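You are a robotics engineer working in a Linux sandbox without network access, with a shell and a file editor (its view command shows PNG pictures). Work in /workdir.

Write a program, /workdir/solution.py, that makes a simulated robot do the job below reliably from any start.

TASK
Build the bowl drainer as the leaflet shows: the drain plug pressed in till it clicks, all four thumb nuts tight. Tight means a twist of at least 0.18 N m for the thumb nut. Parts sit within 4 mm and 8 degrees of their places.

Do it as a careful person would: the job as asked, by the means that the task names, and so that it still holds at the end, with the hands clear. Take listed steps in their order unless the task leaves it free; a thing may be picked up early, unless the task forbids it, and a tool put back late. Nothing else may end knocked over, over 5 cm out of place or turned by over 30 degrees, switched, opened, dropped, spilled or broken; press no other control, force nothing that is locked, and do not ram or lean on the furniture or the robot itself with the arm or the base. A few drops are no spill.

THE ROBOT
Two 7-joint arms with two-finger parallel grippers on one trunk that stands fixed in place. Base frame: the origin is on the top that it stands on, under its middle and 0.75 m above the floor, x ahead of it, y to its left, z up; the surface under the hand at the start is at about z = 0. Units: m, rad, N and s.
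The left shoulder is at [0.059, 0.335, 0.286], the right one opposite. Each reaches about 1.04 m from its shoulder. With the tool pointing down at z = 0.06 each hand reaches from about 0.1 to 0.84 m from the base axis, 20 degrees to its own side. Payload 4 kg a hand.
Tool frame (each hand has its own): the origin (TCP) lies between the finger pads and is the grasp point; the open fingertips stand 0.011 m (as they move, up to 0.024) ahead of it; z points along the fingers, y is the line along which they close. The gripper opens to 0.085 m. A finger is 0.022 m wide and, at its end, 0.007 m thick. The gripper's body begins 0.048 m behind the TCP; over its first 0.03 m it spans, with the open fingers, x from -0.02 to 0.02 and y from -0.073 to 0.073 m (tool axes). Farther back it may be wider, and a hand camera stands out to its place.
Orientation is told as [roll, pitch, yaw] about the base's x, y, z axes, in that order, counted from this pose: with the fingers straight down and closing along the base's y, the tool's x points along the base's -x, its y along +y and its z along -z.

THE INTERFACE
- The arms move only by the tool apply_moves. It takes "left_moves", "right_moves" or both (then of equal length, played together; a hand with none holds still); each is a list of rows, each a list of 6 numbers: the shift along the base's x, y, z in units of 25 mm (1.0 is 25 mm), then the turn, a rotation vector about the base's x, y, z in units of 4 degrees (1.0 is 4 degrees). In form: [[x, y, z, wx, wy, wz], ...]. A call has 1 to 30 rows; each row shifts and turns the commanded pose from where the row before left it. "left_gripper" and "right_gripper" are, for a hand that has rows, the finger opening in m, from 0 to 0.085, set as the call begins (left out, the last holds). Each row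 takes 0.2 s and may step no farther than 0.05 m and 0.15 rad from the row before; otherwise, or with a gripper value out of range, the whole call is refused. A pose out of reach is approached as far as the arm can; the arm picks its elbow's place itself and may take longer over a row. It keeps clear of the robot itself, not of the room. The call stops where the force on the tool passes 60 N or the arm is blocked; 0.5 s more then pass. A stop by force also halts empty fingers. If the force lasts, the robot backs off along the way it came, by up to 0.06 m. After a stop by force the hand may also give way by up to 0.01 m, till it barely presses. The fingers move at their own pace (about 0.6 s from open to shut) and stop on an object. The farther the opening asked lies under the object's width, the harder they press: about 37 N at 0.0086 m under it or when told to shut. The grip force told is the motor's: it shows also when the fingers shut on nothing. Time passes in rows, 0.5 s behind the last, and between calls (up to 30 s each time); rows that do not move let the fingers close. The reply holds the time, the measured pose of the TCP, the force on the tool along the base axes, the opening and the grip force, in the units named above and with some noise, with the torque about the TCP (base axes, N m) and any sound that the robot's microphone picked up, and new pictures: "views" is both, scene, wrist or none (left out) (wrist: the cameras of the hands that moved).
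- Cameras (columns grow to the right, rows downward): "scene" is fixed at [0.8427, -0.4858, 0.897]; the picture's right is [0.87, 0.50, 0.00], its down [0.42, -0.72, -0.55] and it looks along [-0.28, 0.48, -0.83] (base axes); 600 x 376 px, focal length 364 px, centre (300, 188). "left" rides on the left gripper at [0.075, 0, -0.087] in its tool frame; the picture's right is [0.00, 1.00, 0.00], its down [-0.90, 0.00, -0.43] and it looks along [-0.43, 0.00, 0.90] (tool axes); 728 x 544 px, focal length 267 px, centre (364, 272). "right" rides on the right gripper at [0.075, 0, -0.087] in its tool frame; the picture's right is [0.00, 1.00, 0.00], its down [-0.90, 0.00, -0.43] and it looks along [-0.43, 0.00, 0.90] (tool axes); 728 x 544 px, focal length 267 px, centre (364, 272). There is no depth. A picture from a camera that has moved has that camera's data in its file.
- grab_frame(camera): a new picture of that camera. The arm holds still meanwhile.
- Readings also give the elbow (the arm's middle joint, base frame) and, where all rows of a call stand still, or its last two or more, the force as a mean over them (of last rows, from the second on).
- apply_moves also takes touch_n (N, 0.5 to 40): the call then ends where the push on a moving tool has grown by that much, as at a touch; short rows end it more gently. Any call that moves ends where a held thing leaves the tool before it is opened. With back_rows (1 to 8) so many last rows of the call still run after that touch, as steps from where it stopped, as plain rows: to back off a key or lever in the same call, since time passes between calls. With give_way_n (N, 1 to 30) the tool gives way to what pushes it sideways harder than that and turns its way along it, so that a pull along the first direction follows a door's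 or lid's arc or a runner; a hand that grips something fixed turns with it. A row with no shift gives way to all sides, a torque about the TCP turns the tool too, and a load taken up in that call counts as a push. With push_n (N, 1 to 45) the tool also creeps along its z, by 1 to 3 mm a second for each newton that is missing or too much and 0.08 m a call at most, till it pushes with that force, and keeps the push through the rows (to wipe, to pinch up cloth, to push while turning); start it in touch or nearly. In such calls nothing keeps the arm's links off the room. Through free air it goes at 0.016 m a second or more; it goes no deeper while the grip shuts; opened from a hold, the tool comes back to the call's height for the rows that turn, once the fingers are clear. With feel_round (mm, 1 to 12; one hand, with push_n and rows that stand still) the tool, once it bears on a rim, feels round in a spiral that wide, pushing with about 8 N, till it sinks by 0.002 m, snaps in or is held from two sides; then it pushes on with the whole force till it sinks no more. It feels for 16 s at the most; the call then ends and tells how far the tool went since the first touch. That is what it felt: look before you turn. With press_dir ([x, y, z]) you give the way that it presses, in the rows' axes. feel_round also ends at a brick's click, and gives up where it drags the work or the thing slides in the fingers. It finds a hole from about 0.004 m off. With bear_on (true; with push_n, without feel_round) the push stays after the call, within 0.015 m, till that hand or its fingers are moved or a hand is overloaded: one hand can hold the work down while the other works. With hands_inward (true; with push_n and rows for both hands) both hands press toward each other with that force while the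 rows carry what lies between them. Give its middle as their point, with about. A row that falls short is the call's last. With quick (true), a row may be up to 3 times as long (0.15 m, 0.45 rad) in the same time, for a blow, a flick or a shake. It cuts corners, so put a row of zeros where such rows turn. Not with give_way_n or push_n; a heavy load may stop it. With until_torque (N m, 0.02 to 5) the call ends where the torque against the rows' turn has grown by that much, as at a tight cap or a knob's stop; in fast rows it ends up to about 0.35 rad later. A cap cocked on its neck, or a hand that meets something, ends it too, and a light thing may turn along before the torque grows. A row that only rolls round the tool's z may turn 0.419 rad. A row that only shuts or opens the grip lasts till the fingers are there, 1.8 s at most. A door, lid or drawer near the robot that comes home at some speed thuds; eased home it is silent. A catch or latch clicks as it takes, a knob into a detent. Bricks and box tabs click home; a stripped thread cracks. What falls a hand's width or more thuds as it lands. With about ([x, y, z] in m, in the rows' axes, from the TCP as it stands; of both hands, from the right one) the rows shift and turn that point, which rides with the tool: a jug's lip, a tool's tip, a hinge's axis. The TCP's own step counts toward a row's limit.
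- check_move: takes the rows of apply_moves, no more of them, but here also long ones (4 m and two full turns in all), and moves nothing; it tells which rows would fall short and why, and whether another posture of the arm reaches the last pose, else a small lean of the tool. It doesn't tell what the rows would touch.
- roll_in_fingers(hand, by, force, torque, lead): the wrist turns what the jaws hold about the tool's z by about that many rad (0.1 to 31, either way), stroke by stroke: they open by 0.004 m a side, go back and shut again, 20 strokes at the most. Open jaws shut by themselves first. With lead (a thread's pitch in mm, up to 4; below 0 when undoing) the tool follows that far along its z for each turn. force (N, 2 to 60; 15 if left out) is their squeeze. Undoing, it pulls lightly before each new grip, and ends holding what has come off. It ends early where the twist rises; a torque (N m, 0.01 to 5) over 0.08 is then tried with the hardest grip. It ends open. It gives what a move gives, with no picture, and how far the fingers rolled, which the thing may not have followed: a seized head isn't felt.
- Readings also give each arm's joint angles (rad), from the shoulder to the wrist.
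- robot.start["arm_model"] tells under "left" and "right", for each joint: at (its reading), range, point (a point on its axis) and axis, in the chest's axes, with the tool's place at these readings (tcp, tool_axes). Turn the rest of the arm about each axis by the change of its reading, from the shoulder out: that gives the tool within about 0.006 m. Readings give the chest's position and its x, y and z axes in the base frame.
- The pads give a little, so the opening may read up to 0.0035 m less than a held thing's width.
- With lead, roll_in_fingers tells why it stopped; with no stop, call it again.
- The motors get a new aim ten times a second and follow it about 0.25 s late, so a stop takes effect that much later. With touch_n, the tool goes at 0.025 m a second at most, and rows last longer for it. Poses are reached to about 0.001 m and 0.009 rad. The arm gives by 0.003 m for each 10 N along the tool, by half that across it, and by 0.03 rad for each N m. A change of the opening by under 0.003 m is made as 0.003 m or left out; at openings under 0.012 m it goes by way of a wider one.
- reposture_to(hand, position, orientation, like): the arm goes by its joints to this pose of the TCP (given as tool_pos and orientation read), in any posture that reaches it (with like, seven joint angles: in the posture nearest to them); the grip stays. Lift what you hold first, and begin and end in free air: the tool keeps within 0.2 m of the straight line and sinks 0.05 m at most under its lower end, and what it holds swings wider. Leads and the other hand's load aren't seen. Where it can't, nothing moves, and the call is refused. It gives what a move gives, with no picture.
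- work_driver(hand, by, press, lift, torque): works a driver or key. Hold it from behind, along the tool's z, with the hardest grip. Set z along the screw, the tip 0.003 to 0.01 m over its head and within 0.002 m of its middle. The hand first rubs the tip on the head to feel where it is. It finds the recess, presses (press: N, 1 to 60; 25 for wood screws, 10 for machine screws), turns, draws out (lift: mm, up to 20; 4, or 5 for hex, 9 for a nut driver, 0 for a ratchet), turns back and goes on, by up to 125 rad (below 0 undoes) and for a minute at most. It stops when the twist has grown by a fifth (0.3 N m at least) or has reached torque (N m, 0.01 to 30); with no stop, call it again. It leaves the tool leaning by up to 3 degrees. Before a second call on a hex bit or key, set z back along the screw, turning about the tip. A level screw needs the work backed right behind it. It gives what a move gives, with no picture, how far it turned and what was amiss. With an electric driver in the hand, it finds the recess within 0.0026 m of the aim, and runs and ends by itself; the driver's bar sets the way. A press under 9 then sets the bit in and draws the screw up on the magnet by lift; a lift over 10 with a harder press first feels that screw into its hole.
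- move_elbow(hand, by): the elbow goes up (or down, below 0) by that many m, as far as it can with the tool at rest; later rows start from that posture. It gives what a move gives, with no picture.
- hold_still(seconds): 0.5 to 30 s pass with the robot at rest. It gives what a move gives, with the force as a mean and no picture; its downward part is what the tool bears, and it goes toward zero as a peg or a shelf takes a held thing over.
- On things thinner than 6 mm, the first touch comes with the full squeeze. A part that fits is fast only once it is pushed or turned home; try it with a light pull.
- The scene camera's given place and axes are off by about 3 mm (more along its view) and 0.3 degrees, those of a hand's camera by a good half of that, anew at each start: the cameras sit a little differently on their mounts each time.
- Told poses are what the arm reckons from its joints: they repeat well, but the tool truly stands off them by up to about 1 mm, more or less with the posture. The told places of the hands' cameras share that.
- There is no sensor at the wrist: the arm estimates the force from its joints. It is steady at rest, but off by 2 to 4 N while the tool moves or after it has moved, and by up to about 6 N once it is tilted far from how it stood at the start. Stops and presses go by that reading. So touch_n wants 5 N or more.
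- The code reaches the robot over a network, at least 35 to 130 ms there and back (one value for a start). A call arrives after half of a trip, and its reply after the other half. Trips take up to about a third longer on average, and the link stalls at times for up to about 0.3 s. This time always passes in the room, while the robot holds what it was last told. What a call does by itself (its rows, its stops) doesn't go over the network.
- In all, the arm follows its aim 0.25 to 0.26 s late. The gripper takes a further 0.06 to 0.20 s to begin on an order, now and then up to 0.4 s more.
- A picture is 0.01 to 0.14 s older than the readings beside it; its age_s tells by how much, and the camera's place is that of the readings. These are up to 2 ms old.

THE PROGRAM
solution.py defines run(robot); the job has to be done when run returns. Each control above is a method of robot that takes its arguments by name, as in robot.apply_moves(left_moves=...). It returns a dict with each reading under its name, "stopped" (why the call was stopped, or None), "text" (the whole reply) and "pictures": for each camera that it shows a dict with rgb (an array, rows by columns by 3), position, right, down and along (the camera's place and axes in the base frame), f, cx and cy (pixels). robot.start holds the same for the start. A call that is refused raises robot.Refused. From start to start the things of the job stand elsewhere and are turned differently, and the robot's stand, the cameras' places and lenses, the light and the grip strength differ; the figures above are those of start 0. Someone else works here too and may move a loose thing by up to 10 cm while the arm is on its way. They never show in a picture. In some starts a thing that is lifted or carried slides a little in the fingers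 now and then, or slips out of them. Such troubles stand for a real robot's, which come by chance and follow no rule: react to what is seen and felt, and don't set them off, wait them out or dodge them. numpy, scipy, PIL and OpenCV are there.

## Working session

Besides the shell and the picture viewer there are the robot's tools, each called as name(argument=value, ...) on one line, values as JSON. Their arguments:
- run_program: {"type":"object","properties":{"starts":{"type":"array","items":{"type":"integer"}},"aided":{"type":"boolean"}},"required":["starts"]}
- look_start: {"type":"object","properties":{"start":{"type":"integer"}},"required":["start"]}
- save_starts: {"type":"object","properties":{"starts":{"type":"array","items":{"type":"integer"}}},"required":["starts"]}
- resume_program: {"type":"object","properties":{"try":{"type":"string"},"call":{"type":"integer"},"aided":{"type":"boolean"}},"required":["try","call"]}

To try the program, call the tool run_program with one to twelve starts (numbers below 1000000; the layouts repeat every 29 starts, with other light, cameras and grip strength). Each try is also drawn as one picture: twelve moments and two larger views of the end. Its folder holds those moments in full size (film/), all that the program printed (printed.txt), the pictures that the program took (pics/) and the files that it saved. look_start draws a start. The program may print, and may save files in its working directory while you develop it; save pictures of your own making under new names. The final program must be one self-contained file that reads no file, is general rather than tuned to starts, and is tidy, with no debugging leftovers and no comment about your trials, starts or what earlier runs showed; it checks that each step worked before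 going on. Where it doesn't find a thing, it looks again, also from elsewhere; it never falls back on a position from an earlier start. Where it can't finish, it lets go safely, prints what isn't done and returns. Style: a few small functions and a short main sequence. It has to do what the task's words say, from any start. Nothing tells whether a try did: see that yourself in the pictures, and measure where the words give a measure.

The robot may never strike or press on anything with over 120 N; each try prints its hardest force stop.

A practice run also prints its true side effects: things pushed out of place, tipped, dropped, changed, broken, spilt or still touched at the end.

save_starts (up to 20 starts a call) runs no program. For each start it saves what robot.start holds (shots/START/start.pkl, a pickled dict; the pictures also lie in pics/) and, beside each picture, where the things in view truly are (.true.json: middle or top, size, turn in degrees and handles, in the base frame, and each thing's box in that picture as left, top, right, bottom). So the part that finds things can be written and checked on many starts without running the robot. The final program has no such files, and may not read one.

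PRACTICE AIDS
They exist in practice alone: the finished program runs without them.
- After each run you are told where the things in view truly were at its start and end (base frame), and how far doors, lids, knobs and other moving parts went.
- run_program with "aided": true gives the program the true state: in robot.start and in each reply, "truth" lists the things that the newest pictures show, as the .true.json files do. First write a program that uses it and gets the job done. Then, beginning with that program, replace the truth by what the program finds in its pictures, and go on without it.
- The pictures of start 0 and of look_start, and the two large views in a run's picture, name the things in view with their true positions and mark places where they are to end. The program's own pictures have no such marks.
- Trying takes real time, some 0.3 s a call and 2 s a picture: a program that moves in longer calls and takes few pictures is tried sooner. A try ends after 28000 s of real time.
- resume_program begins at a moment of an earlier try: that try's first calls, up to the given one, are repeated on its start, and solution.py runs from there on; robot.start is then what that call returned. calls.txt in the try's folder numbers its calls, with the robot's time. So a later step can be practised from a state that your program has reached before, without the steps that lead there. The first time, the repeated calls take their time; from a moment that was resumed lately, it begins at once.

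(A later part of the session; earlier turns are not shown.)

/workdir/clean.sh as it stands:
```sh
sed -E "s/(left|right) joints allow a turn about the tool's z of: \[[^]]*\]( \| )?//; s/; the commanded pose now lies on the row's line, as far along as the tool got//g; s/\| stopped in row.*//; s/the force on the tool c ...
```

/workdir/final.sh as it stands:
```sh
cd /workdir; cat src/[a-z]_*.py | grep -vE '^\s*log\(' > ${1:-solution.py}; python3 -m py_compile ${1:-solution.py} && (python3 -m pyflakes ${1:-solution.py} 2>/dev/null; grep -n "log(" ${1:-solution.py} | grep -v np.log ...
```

run_program(starts=[5810,9672])

```text
start 5810: the program ran to its end; ended at 1479 s after 333 calls; force stops 0; side effects: none; picture: runs/014_start5810/film.png
truly, at the start (base frame, m): drip tray middle [0.462, 0.0, 0.021], turned 90.0 degrees; wire hoop middle [0.417, 0.205, 0.04], turned 86.0 degrees; wire hoop middle [0.417, 0.255, 0.04], turned 90.0 degrees; wire hoop middle [0.417, 0.305, 0.04], turned 94.0 degrees; rack leg middle [0.572, -0.333, 0.013], turned -84.0 degrees; rack leg middle [0.622, -0.333, 0.013], turned -84.0 degrees; rack leg middle [0.594, -0.128, 0.013], turned -84.0 degrees; rack leg middle [0.642, -0.128, 0.013], turned -84.0 degrees; wire shelf middle [0.437, -0.386, 0.012], turned 62.0 degrees; side rail middle [0.594, 0.07, 0.013], turned 178.0 degrees; side rail middle [0.642, 0.07, 0.013], turned -178.0 degrees; spoon holder middle [0.534, 0.2, 0.041], turned -3.0 degrees; cross divider middle [0.52, 0.286, 0.048], turned -36.0 degrees; drain plug middle [0.508, 0.434, 0.017], turned -174.0 degrees; thumb nut middle [0.696, 0.287, 0.012], turned -87.0 degrees; thumb nut middle [0.678, 0.434, 0.014], turned 23.0 degrees
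truly, at the end (base frame, m): drip tray middle [0.46, 0.005, 0.021], turned 90.0 degrees; wire hoop middle [0.461, -0.082, 0.046], turned 90.0 degrees; wire hoop middle [0.461, 0.022, 0.046], turned 90.0 degrees; wire hoop middle [0.46, -0.03, 0.046], turned 90.0 degrees; rack leg middle [0.397, -0.135, 0.089], turned 89.0 degrees; rack leg middle [0.525, -0.135, 0.089], turned 88.0 degrees; rack leg middle [0.524, 0.075, 0.089], turned -91.0 degrees; rack leg middle [0.396, 0.075, 0.089], turned 88.0 degrees; wire shelf middle [0.461, -0.03, 0.138], turned 90.0 degrees; side rail middle [0.461, -0.135, 0.15], turned -90.0 degrees; side rail middle [0.461, 0.075, 0.15], turned -89.0 degrees; spoon holder middle [0.425, 0.127, 0.047], turned 0.0 degrees; cross divider middle [0.426, 0.127, 0.058], turned -90.0 degrees; drain plug middle [0.505, 0.128, 0.027], turned 110.0 degrees; thumb nut middle [0.525, -0.135, 0.165], turned 175.0 degrees; thumb nut middle [0.397, -0.135, 0.165], turned -104.0 degrees
.7] M [190. -20.  10.] gap 25.6 j7 -0.10
#323 t1286.8 [0.0+15.5s] apply {'right_moves': 20}   @ p[526, -135, 191] q[0.65, 0.58, 0.42, 1.49, -0.24, 1.12, -2.29] sw-13 lee177
   stroke d[-0.4 -0.4 -0.6] r[-0.3 -0.4  0. ] F [-2.2 -1.4  7.1] M [230. -20. 100.] gap 25.6 j7 -2.29
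#324 t1288.2 [0.0+3.2s] apply {'right_moves': 1, 'right_gripper': 0.0366}   @ p[526, -135, 191] q[0.65, 0.58, 0.42, 1.49, -0.24, 1.12, -2.29] sw-13 lee177
#325 t1288.9 [0.0+1.0s] apply {'right_moves': 1}   @ p[526, -135, 192] q[0.65, 0.58, 0.41, 1.49, -0.25, 1.13, -2.28] sw-13 lee177
#326 t1289.8 [0.0+0.8s] apply {'right_moves': 1}   @ p[526, -135, 192] q[0.65, 0.58, 0.42, 1.48, -0.24, 1.14, -2.29] sw-13 lee176
#327 t1349.8 [0.0+134.6s] roll_ {'hand': 'right', 'by': 16, 'force': 20, 'torque': 0.26, 'lead': 1.0}  fingers rolled: 13.614 | strokes: 5 @ p[526, -135, 190] q[0.93, 0.7, 0.93, 1.5, -0.56, 1.23, -3.06] sw-33 lee176
   stroke d[-0.4  0.2 -1.9] r[-0.4 -0.1  0. ] F [-0.1 -2.3 -1. ] M [390.  40.  60.] gap 38.4 j7 -3.06
#328 t1421.4 [0.0+191.0s] roll_ {'hand': 'right', 'by': 16, 'force': 20, 'torque': 0.26, 'lead': 1.0}  fingers rolled: 15.708 | strokes: 6 @ p[525, -135, 186] q[0.91, 0.68, 0.89, 1.52, -0.56, 1.2, -3.06] sw-32 lee177
   stroke d[-1.3 -0.4 -5.5] r[ 0.6 -0.3 -0. ] F [-0.1 -0.7 -1.2] M [250. -80.  30.] gap 38.4 j7 -3.06
#329 t1469.6 [0.0+128.2s] roll_ {'hand': 'right', 'by': 16, 'force': 20, 'torque': 0.26, 'lead': 1.0} the twist at the wrist rose to the torque asked for fingers rolled: 6.51 | strokes: 5 | stopped: the twist at the wrist rose to the torque asked for @ p[526, -136, 185] q[0.48, 0.56, 0.14, 1.49, -0.09, 1.09, -0.67] sw-4 lee177
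   stroke d[-0.6 -0.7 -6.8] r[ 0.4 -0.  -0. ] F [-1.4  0.2 -0.1] M [  30. -310.  -20.] gap 38.7 j7 -0.67
#330 t1470.9 [0.0+8.8s] apply {'right_moves': 4, 'views': 'wrist'}   @ p[526, -136, 198] q[0.48, 0.55, 0.14, 1.47, -0.09, 1.12, -0.67] sw-4 lee177
   tray drip tray q0.78 d[-0.1  0.5  0.1] r[0. 0. 0.] 
   inspect thumb nut q0.69 d[ 0.5  0.2 -0.5] r[ 1.6 -2.8  6.6] 
Fitted: 4 x thumb nut.
#331 t1476.1 [0.2+4.8s] apply {'right_moves': 21}   @ p[408, -616, 358] q[-0.11, 0.41, 0.92, 1.31, -0.32, 1.57, -2.15] sw-25 lee200
#332 t1477.5 [0.0+2.0s] move_ {'hand': 'right', 'by': 0.0242}   @ p[408, -616, 359] q[-0.29, 0.35, 0.61, 1.31, -0.2, 1.54, -2.26] sw-15 lee200
#333 t1478.5 [0.0+1.3s] apply {'right_moves': 2}   @ p[409, -615, 360] q[-0.29, 0.35, 0.61, 1.3, -0.2, 1.54, -2.26] sw-15 lee200
END real 2877 in calls 2770 calls 333 pics 81

start 9672: the program ran to its end; ended at 1475 s after 322 calls; force stops 0; side effects: none; picture: runs/014_start9672/film.png
truly, at the start (base frame, m): drip tray middle [0.539, -0.168, 0.021], turned 135.0 degrees; wire hoop middle [0.362, -0.055, 0.04], turned 131.0 degrees; wire hoop middle [0.327, -0.02, 0.04], turned 135.0 degrees; wire hoop middle [0.291, 0.016, 0.04], turned 139.0 degrees; rack leg middle [0.852, -0.326, 0.013], turned -41.0 degrees; rack leg middle [0.887, -0.291, 0.013], turned -41.0 degrees; rack leg middle [0.723, -0.165, 0.013], turned -41.0 degrees; rack leg middle [0.757, -0.132, 0.013], turned -41.0 degrees; wire shelf middle [0.762, -0.371, 0.012], turned -47.0 degrees; side rail middle [0.583, -0.025, 0.013], turned -137.0 degrees; side rail middle [0.617, 0.008, 0.013], turned -133.0 degrees; spoon holder middle [0.385, 0.074, 0.041], turned 69.0 degrees; cross divider middle [0.442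, 0.119, 0.048], turned 145.0 degrees; drain plug middle [0.393, 0.321, 0.014], turned 159.0 degrees; thumb nut middle [0.4, 0.19, 0.014], turned -44.0 degrees; thumb nut middle [0.47, 0.206, 0.014], turned 134.0 degrees
truly, at the end (base frame, m): drip tray middle [0.54, -0.174, 0.021], turned 135.0 degrees; wire hoop middle [0.602, -0.235, 0.046], turned 135.0 degrees; wire hoop middle [0.565, -0.198, 0.046], turned 135.0 degrees; wire hoop middle [0.529, -0.162, 0.046], turned 135.0 degrees; rack leg middle [0.445, -0.169, 0.089], turned 133.0 degrees; rack leg middle [0.594, -0.318, 0.089], turned -47.0 degrees; rack leg middle [0.536, -0.079, 0.089], turned -47.0 degrees; rack leg middle [0.685, -0.227, 0.089], turned -47.0 degrees; wire shelf middle [0.566, -0.198, 0.138], turned -45.0 degrees; side rail middle [0.64, -0.272, 0.15], turned -45.0 degrees; side rail middle [0.491, -0.124, 0.15], turned -45.0 degrees; spoon holder middle [0.429, -0.112, 0.047], turned 135.0 degrees; cross divider middle [0.43, -0.112, 0.058], turned 45.0 degrees; drain plug middle [0.485, -0.055, 0.027], turned -55.0 degrees; thumb nut middle [0.536, -0.079, 0.165], turned -99.0 degrees; thumb nut middle [0.685, -0.227, 0.165], turned 90.0 degrees
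0.1  0.3  6.1] M [-40.  10.  80.] gap 25.7 j7 0.08
#312 t1281.3 [0.0+18.4s] apply {'right_moves': 20}   @ p[685, -227, 193] q[0.2, 0.87, 0.12, 0.87, -0.1, 1.39, -2.31] sw-4 lee133
   stroke d[-0.4 -0.6  0.3] r[ 0.6 -0.3 -0. ] F [0.7 1.4 4. ] M [-340.  340.  -20.] gap 25.7 j7 -2.31
#313 t1282.9 [0.0+4.0s] apply {'right_moves': 1, 'right_gripper': 0.0367}   @ p[685, -227, 192] q[0.2, 0.87, 0.12, 0.88, -0.1, 1.39, -2.31] sw-4 lee133
#314 t1283.7 [0.0+1.1s] apply {'right_moves': 1}   @ p[686, -226, 192] q[0.2, 0.88, 0.12, 0.85, -0.1, 1.42, -2.32] sw-4 lee131
#315 t1284.5 [0.0+1.0s] apply {'right_moves': 1}   @ p[685, -226, 192] q[0.21, 0.87, 0.12, 0.87, -0.1, 1.4, -2.32] sw-4 lee132
#316 t1356.3 [0.0+169.2s] roll_ {'hand': 'right', 'by': 16, 'force': 20, 'torque': 0.26, 'lead': 1.0}  fingers rolled: 16.005 | strokes: 6 @ p[685, -227, 191] q[0.33, 0.9, 0.44, 0.86, -0.34, 1.44, -2.5] sw-19 lee131
   stroke d[-1.  -0.4 -1.3] r[-0.4  0.3  0. ] F [-0.4  2.7 -1.9] M [-350. -170.   90.] gap 38.4 j7 -2.50
#317 t1428.3 [0.0+191.1s] roll_ {'hand': 'right', 'by': 16, 'force': 20, 'torque': 0.26, 'lead': 1.0}  fingers rolled: 16.005 | strokes: 6 @ p[684, -228, 189] q[0.35, 0.91, 0.53, 0.87, -0.42, 1.45, -2.74] sw-24 lee132
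   stroke d[-1.4 -1.6 -2.9] r[0.5 0.5 0. ] F [ 1.6  1.1 -1.6] M [ 40. 150. -30.] gap 38.4 j7 -2.75
#318 t1464.4 [0.0+80.3s] roll_ {'hand': 'right', 'by': 16, 'force': 20, 'torque': 0.26, 'lead': 1.0} the twist at the wrist rose to the torque asked for fingers rolled: 3.368 | strokes: 4 | stopped: the twist at the wrist rose to the torque asked for @ p[686, -228, 189] q[0.16, 0.89, 0.02, 0.86, -0.03, 1.41, -0.37] sw0 lee131
   stroke d[-0.1 -1.5 -3.6] r[0.6 0.5 0. ] F [ 0.3  0.8 -1.7] M [ -70.  100. -120.] gap 37.9 j7 -0.37
#319 t1465.8 [0.0+10.3s] apply {'right_moves': 4, 'views': 'wrist'}   @ p[686, -228, 204] q[0.16, 0.88, 0.02, 0.82, -0.03, 1.45, -0.37] sw1 lee132
   tray drip tray q0.67 d[ 0.2 -1.3 -0.1] r[-0.  -0.  -0.2] 
   inspect thumb nut q0.59 d[1.3 1.1 0.1] r[ 2.9 -2.1  0.9] 
Fitted: 4 x thumb nut.
#320 t1472.1 [0.3+7.2s] apply {'right_moves': 27}   @ p[413, -614, 360] q[-0.21, 0.38, 0.74, 1.3, -0.26, 1.56, -2.22] sw-18 lee178
#321 t1473.5 [0.0+1.3s] move_ {'hand': 'right', 'by': 0.0197}   @ p[412, -614, 360] q[-0.36, 0.35, 0.49, 1.29, -0.16, 1.54, -2.32] sw-11 lee178
#322 t1474.5 [0.0+1.1s] apply {'right_moves': 2}   @ p[413, -615, 360] q[-0.36, 0.35, 0.49, 1.29, -0.16, 1.54, -2.31] sw-11 lee178
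END real 3067 in calls 2939 calls 322 pics 85
```

```bash
cd /workdir; for r in 014_start5810 014_start9672; do echo == $r; grep -E "Once|Stopp|Trace|REFUSED|relay|felt|snap|click|found.*None|gone|  short" runs/$r/printed.txt | sed -E 's/ q\[[^]]*\]//' | cut -c1-210; grep -E "rolled" runs/$r/printed.txt | grep -oE "rolled: [0-9.]+|torque asked for @" | tr '\n' ' '; echo; done
```

```text
== 014_start5810
#81 t212.0 [0.0+4.9s] apply {'left_moves': 5, 'push_n': 35}  heard: snap @ p[508, 122, 50] sw-12 lee128
   felt d[-1.8  3.1  0.7] r[0.3 0.  0.4] F [-2.6 -1.   0.6] M [ 210. -370.  240.] gap 52.0 j7 -0.58
   felt d[ 1.1  0.  -0.7] r[1.7 0.2 0.2] F [-0.2 -1.1  1.1] M [  30.  -50. -170.] gap 12.7 j7 -0.66
   felt d[-0.4  0.7 22.2] r[-0.3  0.2 -1.2] F [ 0.1 -1.9  9.3] M [ -30. -120. -150.] gap 12.7 j7 -0.45
   felt d[-0.3  3.2 -4.3] r[1.7 0.2 0.2] F [-0.3 -2.3  2.1] M [ 50. -50. -80.] gap 12.7 j7 -0.34
   plan thumb nut 12.73 left relay
   plan thumb nut 5.74 left relay
rolled: 13.439 rolled: 15.708 rolled: 6.51 torque asked for @ rolled: 16.005 rolled: 16.005 rolled: 3.822 torque asked for @ rolled: 14.137 rolled: 12.566 rolled: 8.744 torque asked for @ rolled: 13.614 rolled: 15.708 rolled: 6.51 torque asked for @ 
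== 014_start9672
Once more, as the wire hoop slipped out of the fingers.
   felt d[0.1 1.7 3.4] r[-0.4 -0.1 -0.6] F [ 0.7 -0.3 11.5] M [  40. -140.    0.] gap 28.3 j7 2.31
#87 t239.6 [0.0+9.0s] apply {'left_moves': 10, 'push_n': 42}  heard: snap @ p[485, -51, 61] sw9 lee481
Once more, as the rack leg slipped out of the fingers.
Once more, as the rack leg lies otherwise than it seemed.
Once more, as the fingers missed the rack leg.
   felt d[-0.1  0.7 -0.4] r[-1.  -0.5  0.1] F [ 1.5 -1.6  6.3] M [-510.  -60. -390.] gap 13.2 j7 -2.29
   plan rack leg 11.84 right relay
rolled: 13.788 rolled: 12.566 rolled: 8.936 torque asked for @ rolled: 13.439 rolled: 15.708 rolled: 6.51 torque asked for @ rolled: 13.788 rolled: 15.708 rolled: 5.62 torque asked for @ rolled: 16.005 rolled: 16.005 rolled: 3.368 torque asked for @ 
```

View /workdir/runs/014_start5810/film.png

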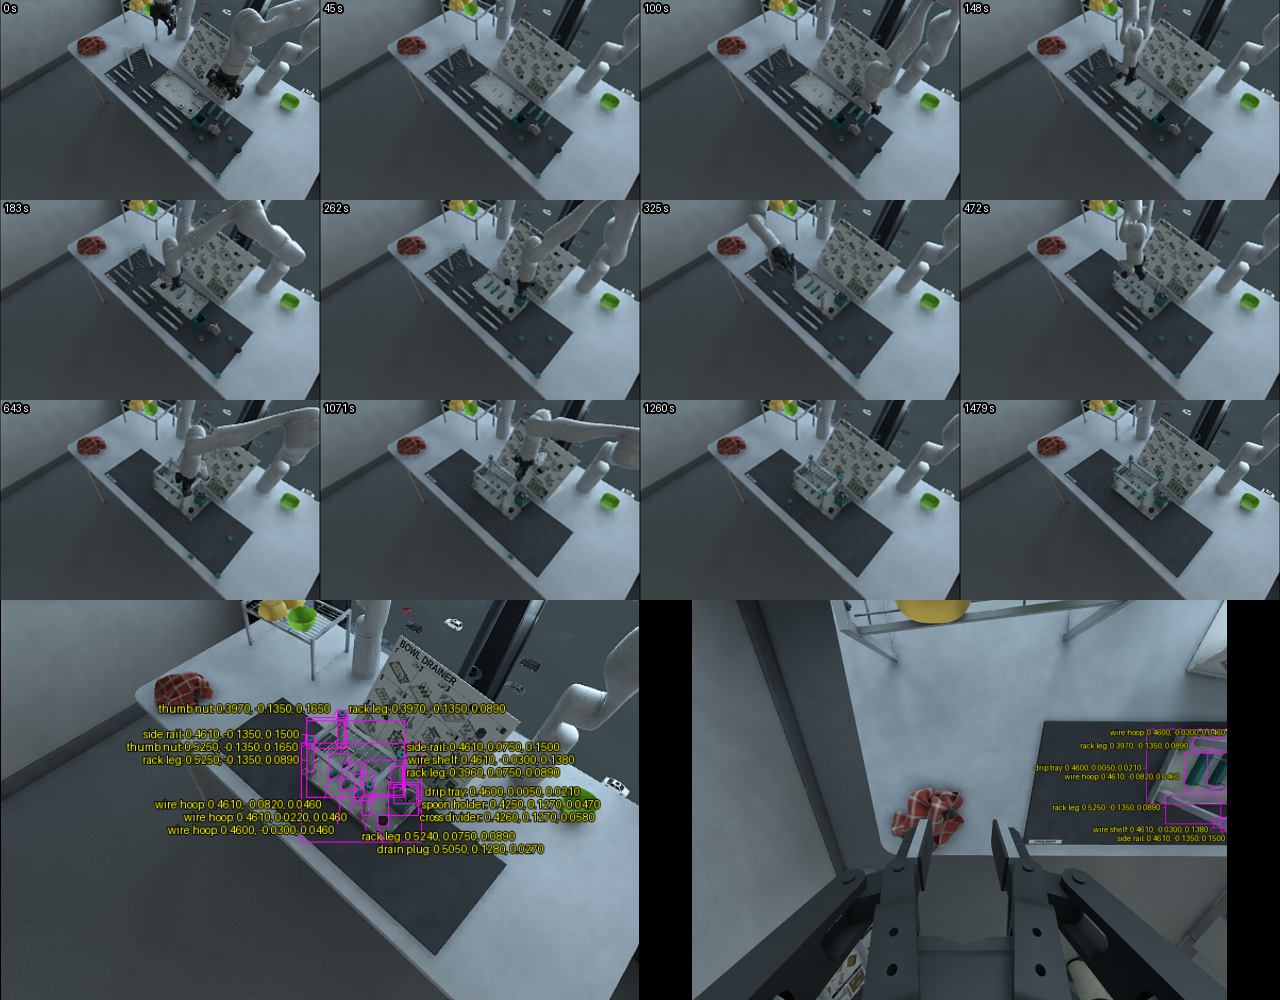

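```bash
cd /workdir; f(){ sed -E 's/ q\[[^]]*\]//; s/\[[0-9.+]*s\]//; s/stopped in row ([0-9]+) \([a-z]* hand\): /STOP\1 /; s/ sw-?[0-9]+ lee[0-9]+//' | cut -c1-190; }; n=$(grep -n "felt d\[-0.4  0.7 22.2" runs/014_start5810/printed.txt | cut -d: -f1); sed -n "$((n-24)),$((n+28))p" runs/014_start5810/printed.txt | f; echo; n=$(grep -n "the rack leg slipped" runs/014_start9672/printed.txt | cut -d: -f1); sed -n "$((n-4)),$((n+42))p" runs/014_start9672/printed.txt | f
```

```text
   pressed d[ 1.3  0.  -1.1] r[2.2 0.1 0.3] F [-2.7 -2.8 14.3] M [ 120.  -30. -230.] gap 13.3 j7 -0.65
#141 t333.2  apply {'right_moves': 2, 'right_gripper': 0.0243, 'views': 'wrist'}   @ p[526, -159, 112]
#142 t334.6  apply {'right_moves': 4, 'views': 'wrist'}   @ p[526, -159, 126]
   tray drip tray q0.66 d[0.1 0.1 0.2] r[ 0. -0. -0.] 
   inspect rack leg q0.63 d[0.4 5.8 0.4] r[ 2.6 -0.2 -0.8] 
===== rack leg real 713 call 142
   plan rack leg 1.73 right 
#143 t339.5  apply {'right_moves': 13, 'right_gripper': 0.085}   @ p[572, -294, 74]
#144 t341.1  move_ {'hand': 'right', 'by': 0.0394}   @ p[572, -294, 74]
#145 t342.2  apply {'right_moves': 3, 'views': 'wrist'}   @ p[571, -294, 60]
   relocate rack leg q0.83 d[ 0.6 -0.1 -0.2] r[-0.  -0.   0.1] 
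#146 t343.6  apply {'right_moves': 1, 'right_gripper': 0.03}   @ p[572, -294, 60]
#147 t345.5  apply {'right_moves': 7, 'touch_n': 9}   @ p[571, -295, 35]
#148 t346.5  apply {'right_moves': 1, 'right_gripper': 0.004}   @ p[572, -294, 35]
#149 t350.1  apply {'right_moves': 15}   @ p[397, -159, 173]
#150 t351.6  move_ {'hand': 'right', 'by': 0.0336}   @ p[396, -159, 172]
#151 t352.7  apply {'right_moves': 3, 'views': 'wrist'}   @ p[396, -159, 170]
   load q0.72 d[-0.1  0.5  1.8] r[-0.2 -0.7  0.2] 
   load q0.72 d[-0.3  0.5  2.4] r[-0.2 -2.2  0.2] 
   tray drip tray q0.66 d[-0.4 -0.2 -0.2] r[ 0.  -0.   0.1] 
#152 t353.9  apply {'right_moves': 2}   @ p[397, -159, 157]
#153 t355.4  apply {'right_moves': 11, 'touch_n': 7} STOP5 the force on the tool changed by as much as was asked  @ p[396, -160, 153]
   lowered d[-0.5 -0.1 23.9] r[-0.4 -0.2  0.1] F [-0.2 -1.5  2.3] M [-170. -150. -180.] gap 12.7 j7 -0.46
#154 t372.3  apply {'right_moves': 3, 'push_n': 15, 'feel_round': 4}  the right tool went since the first touch: [-0.0001, 0.0012, -0.0013] @ p[396, -159, 151]
   felt d[-0.4  0.7 22.2] r[-0.3  0.2 -1.2] F [ 0.1 -1.9  9.3] M [ -30. -120. -150.] gap 12.7 j7 -0.45
#155 t373.8  apply {'right_moves': 5, 'push_n': 15}   @ p[396, -158, 151]
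   pressed d[-0.3  1.1 22. ] r[ 0.   0.1 -0. ] F [-0.9 -2.9 14.8] M [ -10. -260. -270.] gap 12.7 j7 -0.45
#156 t375.0  apply {'right_moves': 3}   @ p[395, -159, 180]
#157 t375.9  apply {'right_moves': 2}   @ p[397, -159, 170]
#158 t377.1  apply {'right_moves': 3, 'views': 'wrist'}   @ p[397, -159, 171]
   load q0.70 d[1.5 0.5 1.7] r[-0.3 -0.2  0.2] 
   load q0.71 d[ 1.4  0.5 -2.2] r[-0.4  0.4  0.1] 
   tray drip tray q0.71 d[0.1 0.1 0.3] r[ 0.1 -0.  -0. ] 
#159 t378.4  apply {'right_moves': 2}   @ p[397, -160, 159]
#160 t380.1  apply {'right_moves': 11, 'touch_n': 7} STOP6 the force on the tool changed by as much as was asked  @ p[396, -158, 151]
   lowered d[-0.3  0.8 20.8] r[ 0.2 -0.   0.1] F [-0.7 -1.9  1.5] M [  70. -150. -220.] gap 12.7 j7 -0.43
#161 t394.4  apply {'right_moves': 3, 'push_n': 15, 'feel_round': 4} STOP3 it sank and bears again, or is held from two sides the right tool went since the first touch: [-0.0003, 0.0029, -0.
   felt d[-0.3  3.2 -4.3] r[1.7 0.2 0.2] F [-0.3 -2.3  2.1] M [ 50. -50. -80.] gap 12.7 j7 -0.34
#162 t396.0  apply {'right_moves': 5, 'push_n': 15}   @ p[396, -156, 125]
   pressed d[-0.3  2.8 -4.7] r[2.2 0.1 0.2] F [ 0.1 -4.3 14. ] M [110. -20. -40.] gap 12.7 j7 -0.33
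#163 t397.9  apply {'right_moves': 2, 'right_gripper': 0.0237, 'views': 'wrist'}   @ p[396, -157, 126]
#164 t399.3  apply {'right_moves': 4, 'views': 'wrist'}   @ p[396, -157, 141]
   tray drip tray q0.64 d[ 0.  -0.5 -0.5] r[-0.1  0.  -0. ] 
   inspect rack leg q0.60 d[-0.   0.7  0.4] r[-0.9  0.1  0.7] 
===== rack leg real 838 call 164
   plan rack leg 3.64 left 
#165 t404.1  apply {'right_moves': 15}   @ p[409, -613, 360]
#166 t405.8  apply {'right_moves': 2}   @ p[407, -615, 361]
#167 t413.0  apply {'left_moves': 30, 'left_gripper': 0.085}   @ p[603, 23, 137]
#168 t414.7  apply {'left_moves': 6, 'left_gripper': 0.085}   @ p[643, -99, 136]
#169 t416.9  move_ {'hand': 'left', 'by': 0.0599}   @ p[643, -99, 136]
#170 t418.7  apply {'left_moves': 6, 'views': 'wrist'}   @ p[642, -100, 48]
   relocate rack leg q0.90 d[ 0.5  0.1 -0.2] r[-0.  -0.  -0.1] 

#123 t318.2  apply {'right_moves': 1, 'right_gripper': 0.03}   @ p[706, -149, 68]
#124 t320.4  apply {'right_moves': 8, 'touch_n': 9}   @ p[707, -149, 34]
#125 t322.2  apply {'right_moves': 1, 'right_gripper': 0.004}   @ p[707, -149, 34]
#126 t324.1  apply {'right_moves': 15} STOP6 the held thing left the tool  @ p[635, -58, 110]
Once more, as the rack leg slipped out of the fingers.
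===== rack leg real 728 call 126
#127 t326.4  apply {'right_moves': 4, 'right_gripper': 0.085}   @ p[606, -41, 179]
#128 t327.6  apply {'right_moves': 3, 'views': 'wrist'}   @ p[606, -40, 178]
   find rack leg [(0.87, [682, -118, 13], 90), (0.7, [671, -108, 13], 90), (0.32, [742, -53, 13], 90), (0.34, [643, 45, 14], 90), (0.35, [632, 53, 13], 90)]
#129 t331.9  apply {'right_moves': 4, 'right_gripper': 0.085}   @ p[615, 22, 160]
#130 t333.1  apply {'right_moves': 3, 'views': 'wrist'}   @ p[615, 22, 160]
   find rack leg [(0.79, [683, -119, 13], 90), (0.33, [744, -54, 12], 90), (0.35, [775, -85, 12], 90)]
#131 t338.3  apply {'right_moves': 5, 'right_gripper': 0.085}   @ p[568, -96, 179]
#132 t339.5  apply {'right_moves': 3, 'views': 'wrist'}   @ p[568, -96, 178]
   find rack leg [(0.81, [683, -118, 18], 86), (0.7, [683, -118, 14], 90), (0.32, [446, -269, 6], 90)]
   plan rack leg 0.14 right 
#133 t344.5  apply {'right_moves': 7, 'right_gripper': 0.085}   @ p[663, -101, 125]
#134 t346.1  apply {'right_moves': 5, 'views': 'wrist'}   @ p[663, -101, 66]
   relocate rack leg q0.18 d[16.9  6.2 -0.2] r[-4.3 -1.2  2.5] 
   find rack leg [(0.88, [733, -143, 13], 90), (0.44, [713, -122, 13], 90)]
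Once more, as the rack leg lies otherwise than it seemed.
===== rack leg real 775 call 134
   plan rack leg 4.79 right 
#135 t349.9  apply {'right_moves': 3, 'right_gripper': 0.085}   @ p[716, -125, 67]
#136 t351.1  apply {'right_moves': 3, 'views': 'wrist'}   @ p[716, -126, 56]
   relocate rack leg q0.88 d[-0.2 -0.2 -0.3] r[-0. -0.  0.] 
#137 t352.5  apply {'right_moves': 1, 'right_gripper': 0.02}   @ p[717, -126, 56]
#138 t354.3  apply {'right_moves': 6, 'touch_n': 9}   @ p[717, -125, 38]
#139 t355.6  apply {'right_moves': 3}   @ p[716, -125, 57]
#140 t357.1  apply {'right_moves': 4, 'right_gripper': 0.085}   @ p[660, -102, 156]
#141 t358.3  apply {'right_moves': 3, 'views': 'wrist'}   @ p[662, -102, 154]
Once more, as the fingers missed the rack leg.
===== rack leg real 792 call 141
   plan rack leg 4.8 right 
#142 t362.4  apply {'right_moves': 9, 'right_gripper': 0.085}   @ p[836, -311, 79]
#143 t363.6  apply {'right_moves': 3, 'views': 'wrist'}   @ p[836, -309, 63]
   relocate rack leg q0.87 d[-0.1  0.2  0.2] r[-0.  -0.   0.2] 
#144 t365.1  apply {'right_moves': 1, 'right_gripper': 0.02}   @ p[835, -310, 63]
#145 t367.3  apply {'right_moves': 7, 'touch_n': 9}   @ p[836, -310, 34]
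#146 t368.3  apply {'right_moves': 1, 'right_gripper': 0.004}   @ p[836, -310, 34]
#147 t373.1  apply {'right_moves': 20}   @ p[462, -182, 157]
#148 t374.8  move_ {'hand': 'right', 'by': 0.0429}   @ p[463, -182, 157]
#149 t376.0  apply {'right_moves': 3, 'views': 'wrist'}   @ p[463, -182, 154]
   load q0.70 d[-0.1 -0.1  0.6] r[ 0.  -0.2 -0.1] 
   load q0.70 d[-0.2 -0.1  1. ] r[ 0.1 -0.6 -0.1] 
   tray drip tray q0.69 d[ 0.  -0.8 -0.4] r[-0.1 -0.   0. ] 
#150 t377.2  apply {'right_moves': 2}   @ p[463, -182, 141]
```

```bash
cd /workdir; sh final.sh; cat src/a_geom.py | head -50; grep -nE "#[^-]*$" solution.py | grep -v "^.*# ---" | cut -c1-170; grep -nE "open\(|pickle|truth|time\.|print\(" solution.py | cut -c1-150; awk 'length>140' solution.py | wc -l; python3 - <<'E'
import ast,re
s=open('/workdir/solution.py').read(); t=ast.parse(s)
names=[n.name for n in ast.walk(t) if isinstance(n,(ast.FunctionDef,ast.ClassDef))]
print([n for n in names if len(re.findall(r'\b'+n+r'\b',s))<2 and not n.startswith('__')])
print(sorted(((n.end_lineno-n.lineno+1,n.name) for n in ast.walk(t) if isinstance(n,ast.FunctionDef)),reverse=True)[:8])
E
```

```text
1680 solution.py
"""Builds the bowl drainer of the leaflet with two arms and their hand cameras."""
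import collections
import contextlib
import copy
import functools
import itertools

import cv2
import numpy as np
from scipy.spatial import ConvexHull
from scipy.spatial.transform import Rotation

MM = 1e-3
UP = np.array([0.0, 0.0, 1.0])


# ---------------------------------------------------------------- poses

def rot(vector):
    return cv2.Rodrigues(np.asarray(vector, float))[0]


def rotvec(matrix):
    return Rotation.from_matrix(matrix[:3, :3]).as_rotvec()


def pose(position=(0, 0, 0), rotation=None):
    frame = np.eye(4)
    frame[:3, 3] = position
    if rotation is not None:
        frame[:3, :3] = rotation
    return frame


def flat(x=0.0, y=0.0, z=0.0, yaw=0.0):
    return pose((x, y, z), rot(UP * yaw))


def inverse(frame):
    return pose(-frame[:3, :3].T @ frame[:3, 3], frame[:3, :3].T)


def carry(frame, points):
    return np.asarray(points, float) @ frame[:3, :3].T + frame[:3, 3]


def shifted(frame, shift):
    return pose(frame[:3, 3] + shift, frame[:3, :3])


258:    shape.done().walls = shape.solids[1:]  # things may lie on its floor
306:    shape.worth[shape.colour == HOLE] *= 3  # where the hole shows tells best how the nut lies
317:SWELL = 0.5  # px by which blur and glare may make an outline look wider or narrower
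675:HOOP.rests.append(HOOP.lying(96, np.pi / 2))  # on one end of its foot
687:DIVIDER.tips.append(shifted(DIVIDER.lying(15, 0), -UP * MAT))  # with two of its wings off the mat
702:RAIL.halfway = shifted(RAIL.halfway, UP * 5 * MM)  # let go on its edge with one finger on the mat, it tips onto its face
725:HIGH = 0.36  # m: a hand at this height is over everything on the table
1327:LEAD = 1.0 * MM / (2 * np.pi)  # how far a nut sinks for each rad
1328:TIGHT = 0.26  # N m
1511:            if thing.kind not in (LEG, HOLDER):  # those are as wide when they lie the other way round
1581:            print("The drain plug is pressed down to its place, but no click was heard.")
1665:                print(f"Once more, as {trouble}.")
1675:            print(f"Fitted: {len(places)} x {kind.name}.")
1678:        print(f"Stopped, as {reason}. Not fitted: {', '.join(left)}.")
4
['run']
[(51, 'measure'), (25, 'take'), (25, 'plan'), (24, 'candidates'), (23, 'done'), (21, 'fit'), (20, 'survey'), (20, 'find')]
```

run_program(starts=[20305,31351])

```text
start 20305: the program ran to its end; ended at 1397 s after 302 calls; force stops 0; side effects: none; picture: runs/015_start20305/film.png
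truly, at the start (base frame, m): drip tray middle [0.462, -0.05, 0.021], turned 90.0 degrees; wire hoop middle [0.417, 0.155, 0.04], turned 86.0 degrees; wire hoop middle [0.417, 0.205, 0.04], turned 90.0 degrees; wire hoop middle [0.417, 0.255, 0.04], turned 94.0 degrees; rack leg middle [0.572, -0.383, 0.013], turned -87.0 degrees; rack leg middle [0.622, -0.383, 0.013], turned -87.0 degrees; rack leg middle [0.594, -0.178, 0.013], turned -87.0 degrees; rack leg middle [0.642, -0.178, 0.013], turned -87.0 degrees; wire shelf middle [0.452, -0.36, 0.012], turned 92.0 degrees; side rail middle [0.594, 0.02, 0.013], turned 178.0 degrees; side rail middle [0.642, 0.02, 0.013], turned -178.0 degrees; spoon holder middle [0.69, 0.218, 0.04], turned -147.0 degrees; cross divider middle [0.677, 0.301, 0.048], turned 12.0 degrees; drain plug middle [0.517, 0.417, 0.014], turned 26.0 degrees; thumb nut middle [0.689, 0.021, 0.011], turned 78.0 degrees; thumb nut middle [0.485, 0.352, 0.014], turned -81.0 degrees
truly, at the end (base frame, m): drip tray middle [0.463, -0.052, 0.021], turned 90.0 degrees; wire hoop middle [0.464, -0.087, 0.046], turned 90.0 degrees; wire hoop middle [0.463, -0.139, 0.046], turned -90.0 degrees; wire hoop middle [0.463, -0.035, 0.046], turned 90.0 degrees; rack leg middle [0.4, -0.191, 0.089], turned 89.0 degrees; rack leg middle [0.399, 0.018, 0.089], turned 89.0 degrees; rack leg middle [0.527, 0.018, 0.089], turned -92.0 degrees; rack leg middle [0.527, -0.191, 0.089], turned -92.0 degrees; wire shelf middle [0.463, -0.087, 0.138], turned 90.0 degrees; side rail middle [0.464, -0.191, 0.15], turned -90.0 degrees; side rail middle [0.463, 0.018, 0.15], turned -89.0 degrees; spoon holder middle [0.428, 0.071, 0.047], turned -180.0 degrees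; cross divider middle [0.429, 0.07, 0.058], turned 0.0 degrees; drain plug middle [0.508, 0.071, 0.027], turned 53.0 degrees; thumb nut middle [0.527, -0.191, 0.165], turned -2.0 degrees; thumb nut middle [0.4, -0.191, 0.165], turned -165.0 degrees
Fitted: 3 x wire hoop.
Fitted: 1 x drain plug.
Fitted: 1 x spoon holder.
Fitted: 1 x cross divider.
Fitted: 4 x rack leg.
Fitted: 1 x wire shelf.
Fitted: 2 x side rail.
Fitted: 4 x thumb nut.

start 31351: the program ran to its end; ended at 1190 s after 323 calls; force stops 0; side effects: none; picture: runs/015_start31351/film.png
truly, at the start (base frame, m): drip tray middle [0.462, -0.05, 0.021], turned 90.0 degrees; wire hoop middle [0.417, 0.155, 0.04], turned 86.0 degrees; wire hoop middle [0.417, 0.205, 0.04], turned 90.0 degrees; wire hoop middle [0.417, 0.255, 0.04], turned 94.0 degrees; rack leg middle [0.572, -0.383, 0.013], turned -85.0 degrees; rack leg middle [0.622, -0.383, 0.013], turned -85.0 degrees; rack leg middle [0.594, -0.178, 0.013], turned -85.0 degrees; rack leg middle [0.642, -0.178, 0.013], turned -85.0 degrees; wire shelf middle [0.429, -0.407, 0.012], turned 64.0 degrees; side rail middle [0.594, 0.02, 0.013], turned 178.0 degrees; side rail middle [0.642, 0.02, 0.013], turned -178.0 degrees; spoon holder middle [0.694, 0.325, 0.039], turned 95.0 degrees; cross divider middle [0.6, 0.271, 0.048], turned -74.0 degrees; drain plug middle [0.6, 0.347, 0.017], turned -19.0 degrees; thumb nut middle [0.49, 0.197, 0.014], turned -13.0 degrees; thumb nut middle [0.57, 0.399, 0.009], turned -98.0 degrees
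truly, at the end (base frame, m): drip tray middle [0.466, -0.05, 0.021], turned 91.0 degrees; wire hoop middle [0.467, -0.086, 0.046], turned 90.0 degrees; wire hoop middle [0.468, -0.133, 0.048], turned 91.0 degrees; wire hoop middle [0.467, -0.044, 0.049], turned -90.0 degrees; rack leg middle [0.532, -0.189, 0.089], turned 91.0 degrees; rack leg middle [0.404, -0.191, 0.089], turned 91.0 degrees; rack leg middle [0.529, 0.02, 0.089], turned -89.0 degrees; rack leg middle [0.401, 0.019, 0.089], turned -89.0 degrees; wire shelf middle [0.465, -0.077, 0.036], turned 80.0 degrees; side rail middle [0.594, 0.02, 0.013], turned 178.0 degrees; side rail middle [0.642, 0.02, 0.013], turned -178.0 degrees; spoon holder middle [0.429, 0.073, 0.047], turned 1.0 degrees; cross divider middle [0.429, 0.073, 0.058], turned -89.0 degrees; drain plug middle [0.509, 0.073, 0.027], turned -6.0 degrees; thumb nut middle [0.49, 0.197, 0.014], turned -13.0 degrees; thumb nut middle [0.57, 0.399, 0.009], turned -98.0 degrees
Fitted: 3 x wire hoop.
Fitted: 1 x drain plug.
Fitted: 1 x spoon holder.
Fitted: 1 x cross divider.
Fitted: 4 x rack leg.
Once more, as the wire shelf slipped out of the fingers.
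Stopped, as a wire shelf is not to be found. Not fitted: wire shelf, side rail, thumb nut.
```

View /workdir/runs/015_start31351/film.png

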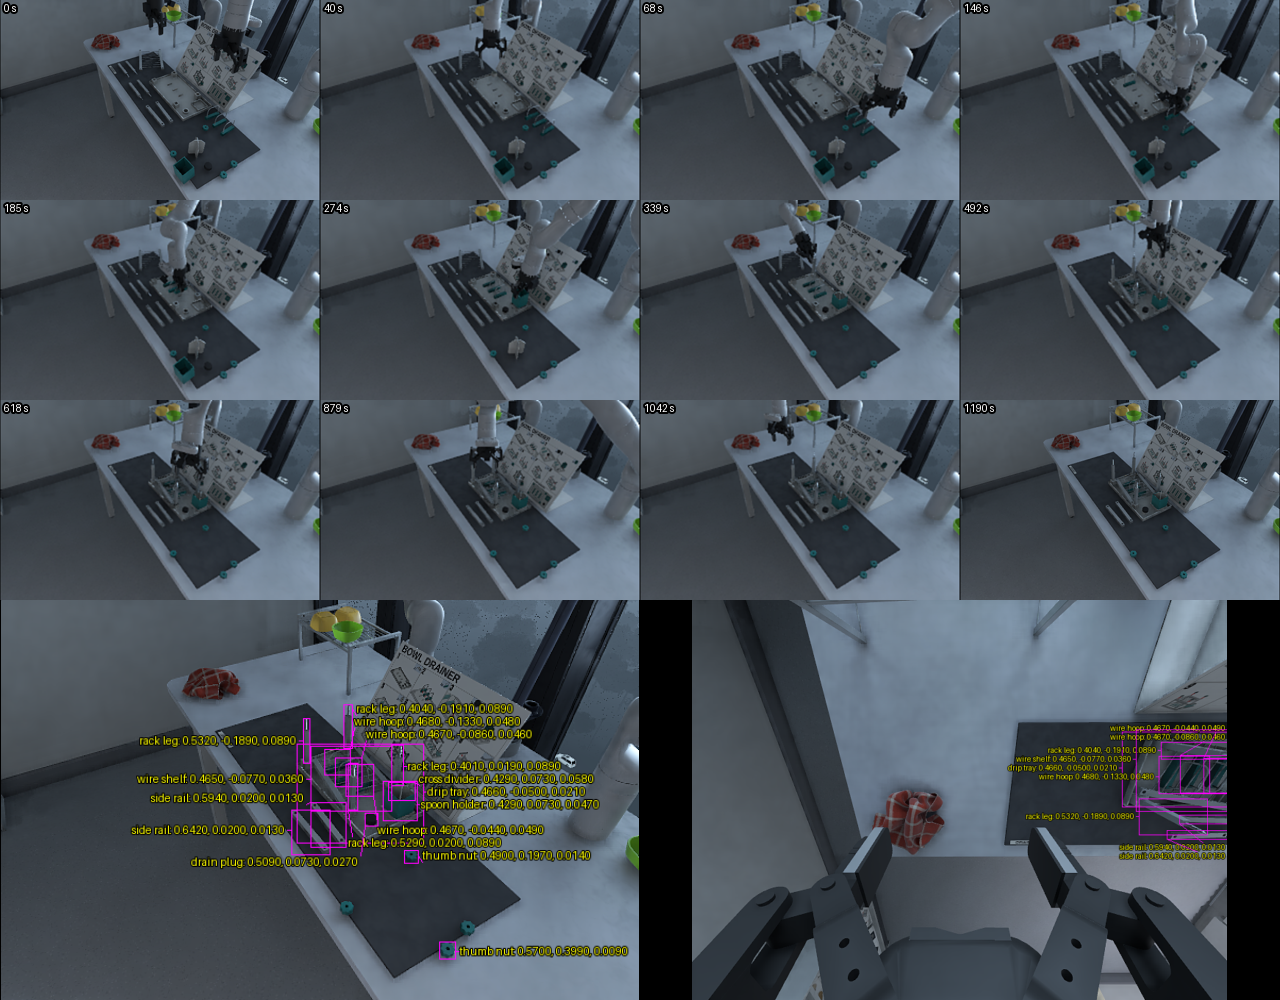

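```bash
cd /workdir; cp solution.py final_0610.py; ls runs/015_start31351/film; ls runs/015_start31351/pics/*.png | wc -l; ls runs/015_start31351/pics/*.png | xargs -n1 basename | tr '\n' ' '; sed -n 185,215p runs/015_start31351/calls.txt; cat runs/015_start31351/pics/$(ls runs/015_start31351/pics | grep json | sed -n 60p)
```

```text
00_0s.png
01_40s.png
02_68s.png
03_146s.png
04_185s.png
05_274s.png
06_339s.png
07_492s.png
08_618s.png
09_879s.png
10_1042s.png
11_1190s.png
98
000_left.png 000_right.png 000_scene.png 011_right.png 016_right.png 019_right.png 022_right.png 024_right.png 033_left.png 036_left.png 039_left.png 047_right.png 055_right.png 059_right.png 061_right.png 063_right.png 070_right.png 074_right.png 075_right.png 080_right.png 086_right.png 092_right.png 093_right.png 102_left.png 108_left.png 112_left.png 113_left.png 116_left.png 122_left.png 123_left.png 128_left.png 129_left.png 131_left.png 137_left.png 141_left.png 143_left.png 149_right.png 155_right.png 160_right.png 161_right.png 164_right.png 172_right.png 176_right.png 177_right.png 184_left.png 192_left.png 193_left.png 197_left.png 198_left.png 200_left.png 206_left.png 210_left.png 211_left.png 217_right.png 223_right.png 226_right.png 229_right.png 232_right.png 235_right.png 237_right.png 240_right.png 243_right.png 245_right.png 248_right.png 250_right.png 252_right.png 258_left.png 264_right.png 272_left.png 274_left.png 281_right.png 283_right.png 285_right.png 289_left.png 291_left.png 293_left.png 296_left.png 298_left.png 301_left.png 303_left.png 310_right.png 314_right.png 318_right.png 320_right.png 322_right.png 324_right.png 327_right.png 332_left.png 334_left.png 341_right.png 350_left.png 353_left.png 359_right.png 361_right.png 363_right.png 368_left.png 370_left.png 372_left.png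 185 467.2 s apply_moves
186 471.2 s apply_moves
187 472.7 s apply_moves
188 473.9 s apply_moves
189 491.8 s apply_moves
190 493.0 s apply_moves
191 521.0 s apply_moves
192 522.2 s apply_moves
193 548.8 s apply_moves
194 550.0 s apply_moves
195 580.1 s apply_moves
196 581.3 s apply_moves
197 597.6 s apply_moves
198 598.8 s apply_moves
199 617.7 s apply_moves
200 618.9 s apply_moves
201 630.5 s apply_moves
202 631.6 s move_elbow
203 632.8 s apply_moves
204 649.0 s apply_moves
205 650.2 s apply_moves
206 660.3 s apply_moves
207 661.5 s apply_moves
208 669.1 s apply_moves
209 670.3 s apply_moves
210 682.6 s apply_moves
211 683.8 s apply_moves
212 705.9 s apply_moves
213 706.9 s apply_moves
214 714.0 s apply_moves
215 717.2 s apply_moves
{"position": [0.4613, 0.0896, 0.3237], "right": [-0.0021, -1.0, 0.0009], "down": [-0.9035, 0.0023, 0.4286], "along": [-0.4286, 0.0001, -0.9035], "f": 266.8, "cx": 364.0, "cy": 272.0, "age_s": 0.028}
```

```bash
cd /workdir; cmp solution.py final_0610.py && echo same; wc -l solution.py src/*.py; ls runs | tail -20; cat runs/015_start31351/printed.txt | tail -20
```

```text
same
  1680 solution.py
    79 src/a_geom.py
   123 src/b_shape.py
   110 src/c_parts.py
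   202 src/d_view.py
    84 src/e_find.py
   119 src/f_kinds.py
   220 src/g_arm.py
   319 src/h_world.py
    69 src/i_plan.py
   372 src/j_work.py
  3377 total
006_start0
006_start17
007_start4
007_start6
008_start14
008_start7
009_start0
009_start4
010_start35
010_start49
011_start1163
011_start2083
012_start1475
012_start2918
013_start13
013_start27
014_start5810
014_start9672
015_start20305
015_start31351
Fitted: 3 x wire hoop.
Fitted: 1 x drain plug.
Fitted: 1 x spoon holder.
Fitted: 1 x cross divider.
Fitted: 4 x rack leg.
Once more, as the wire shelf slipped out of the fingers.
Stopped, as a wire shelf is not to be found. Not fitted: wire shelf, side rail, thumb nut.
```

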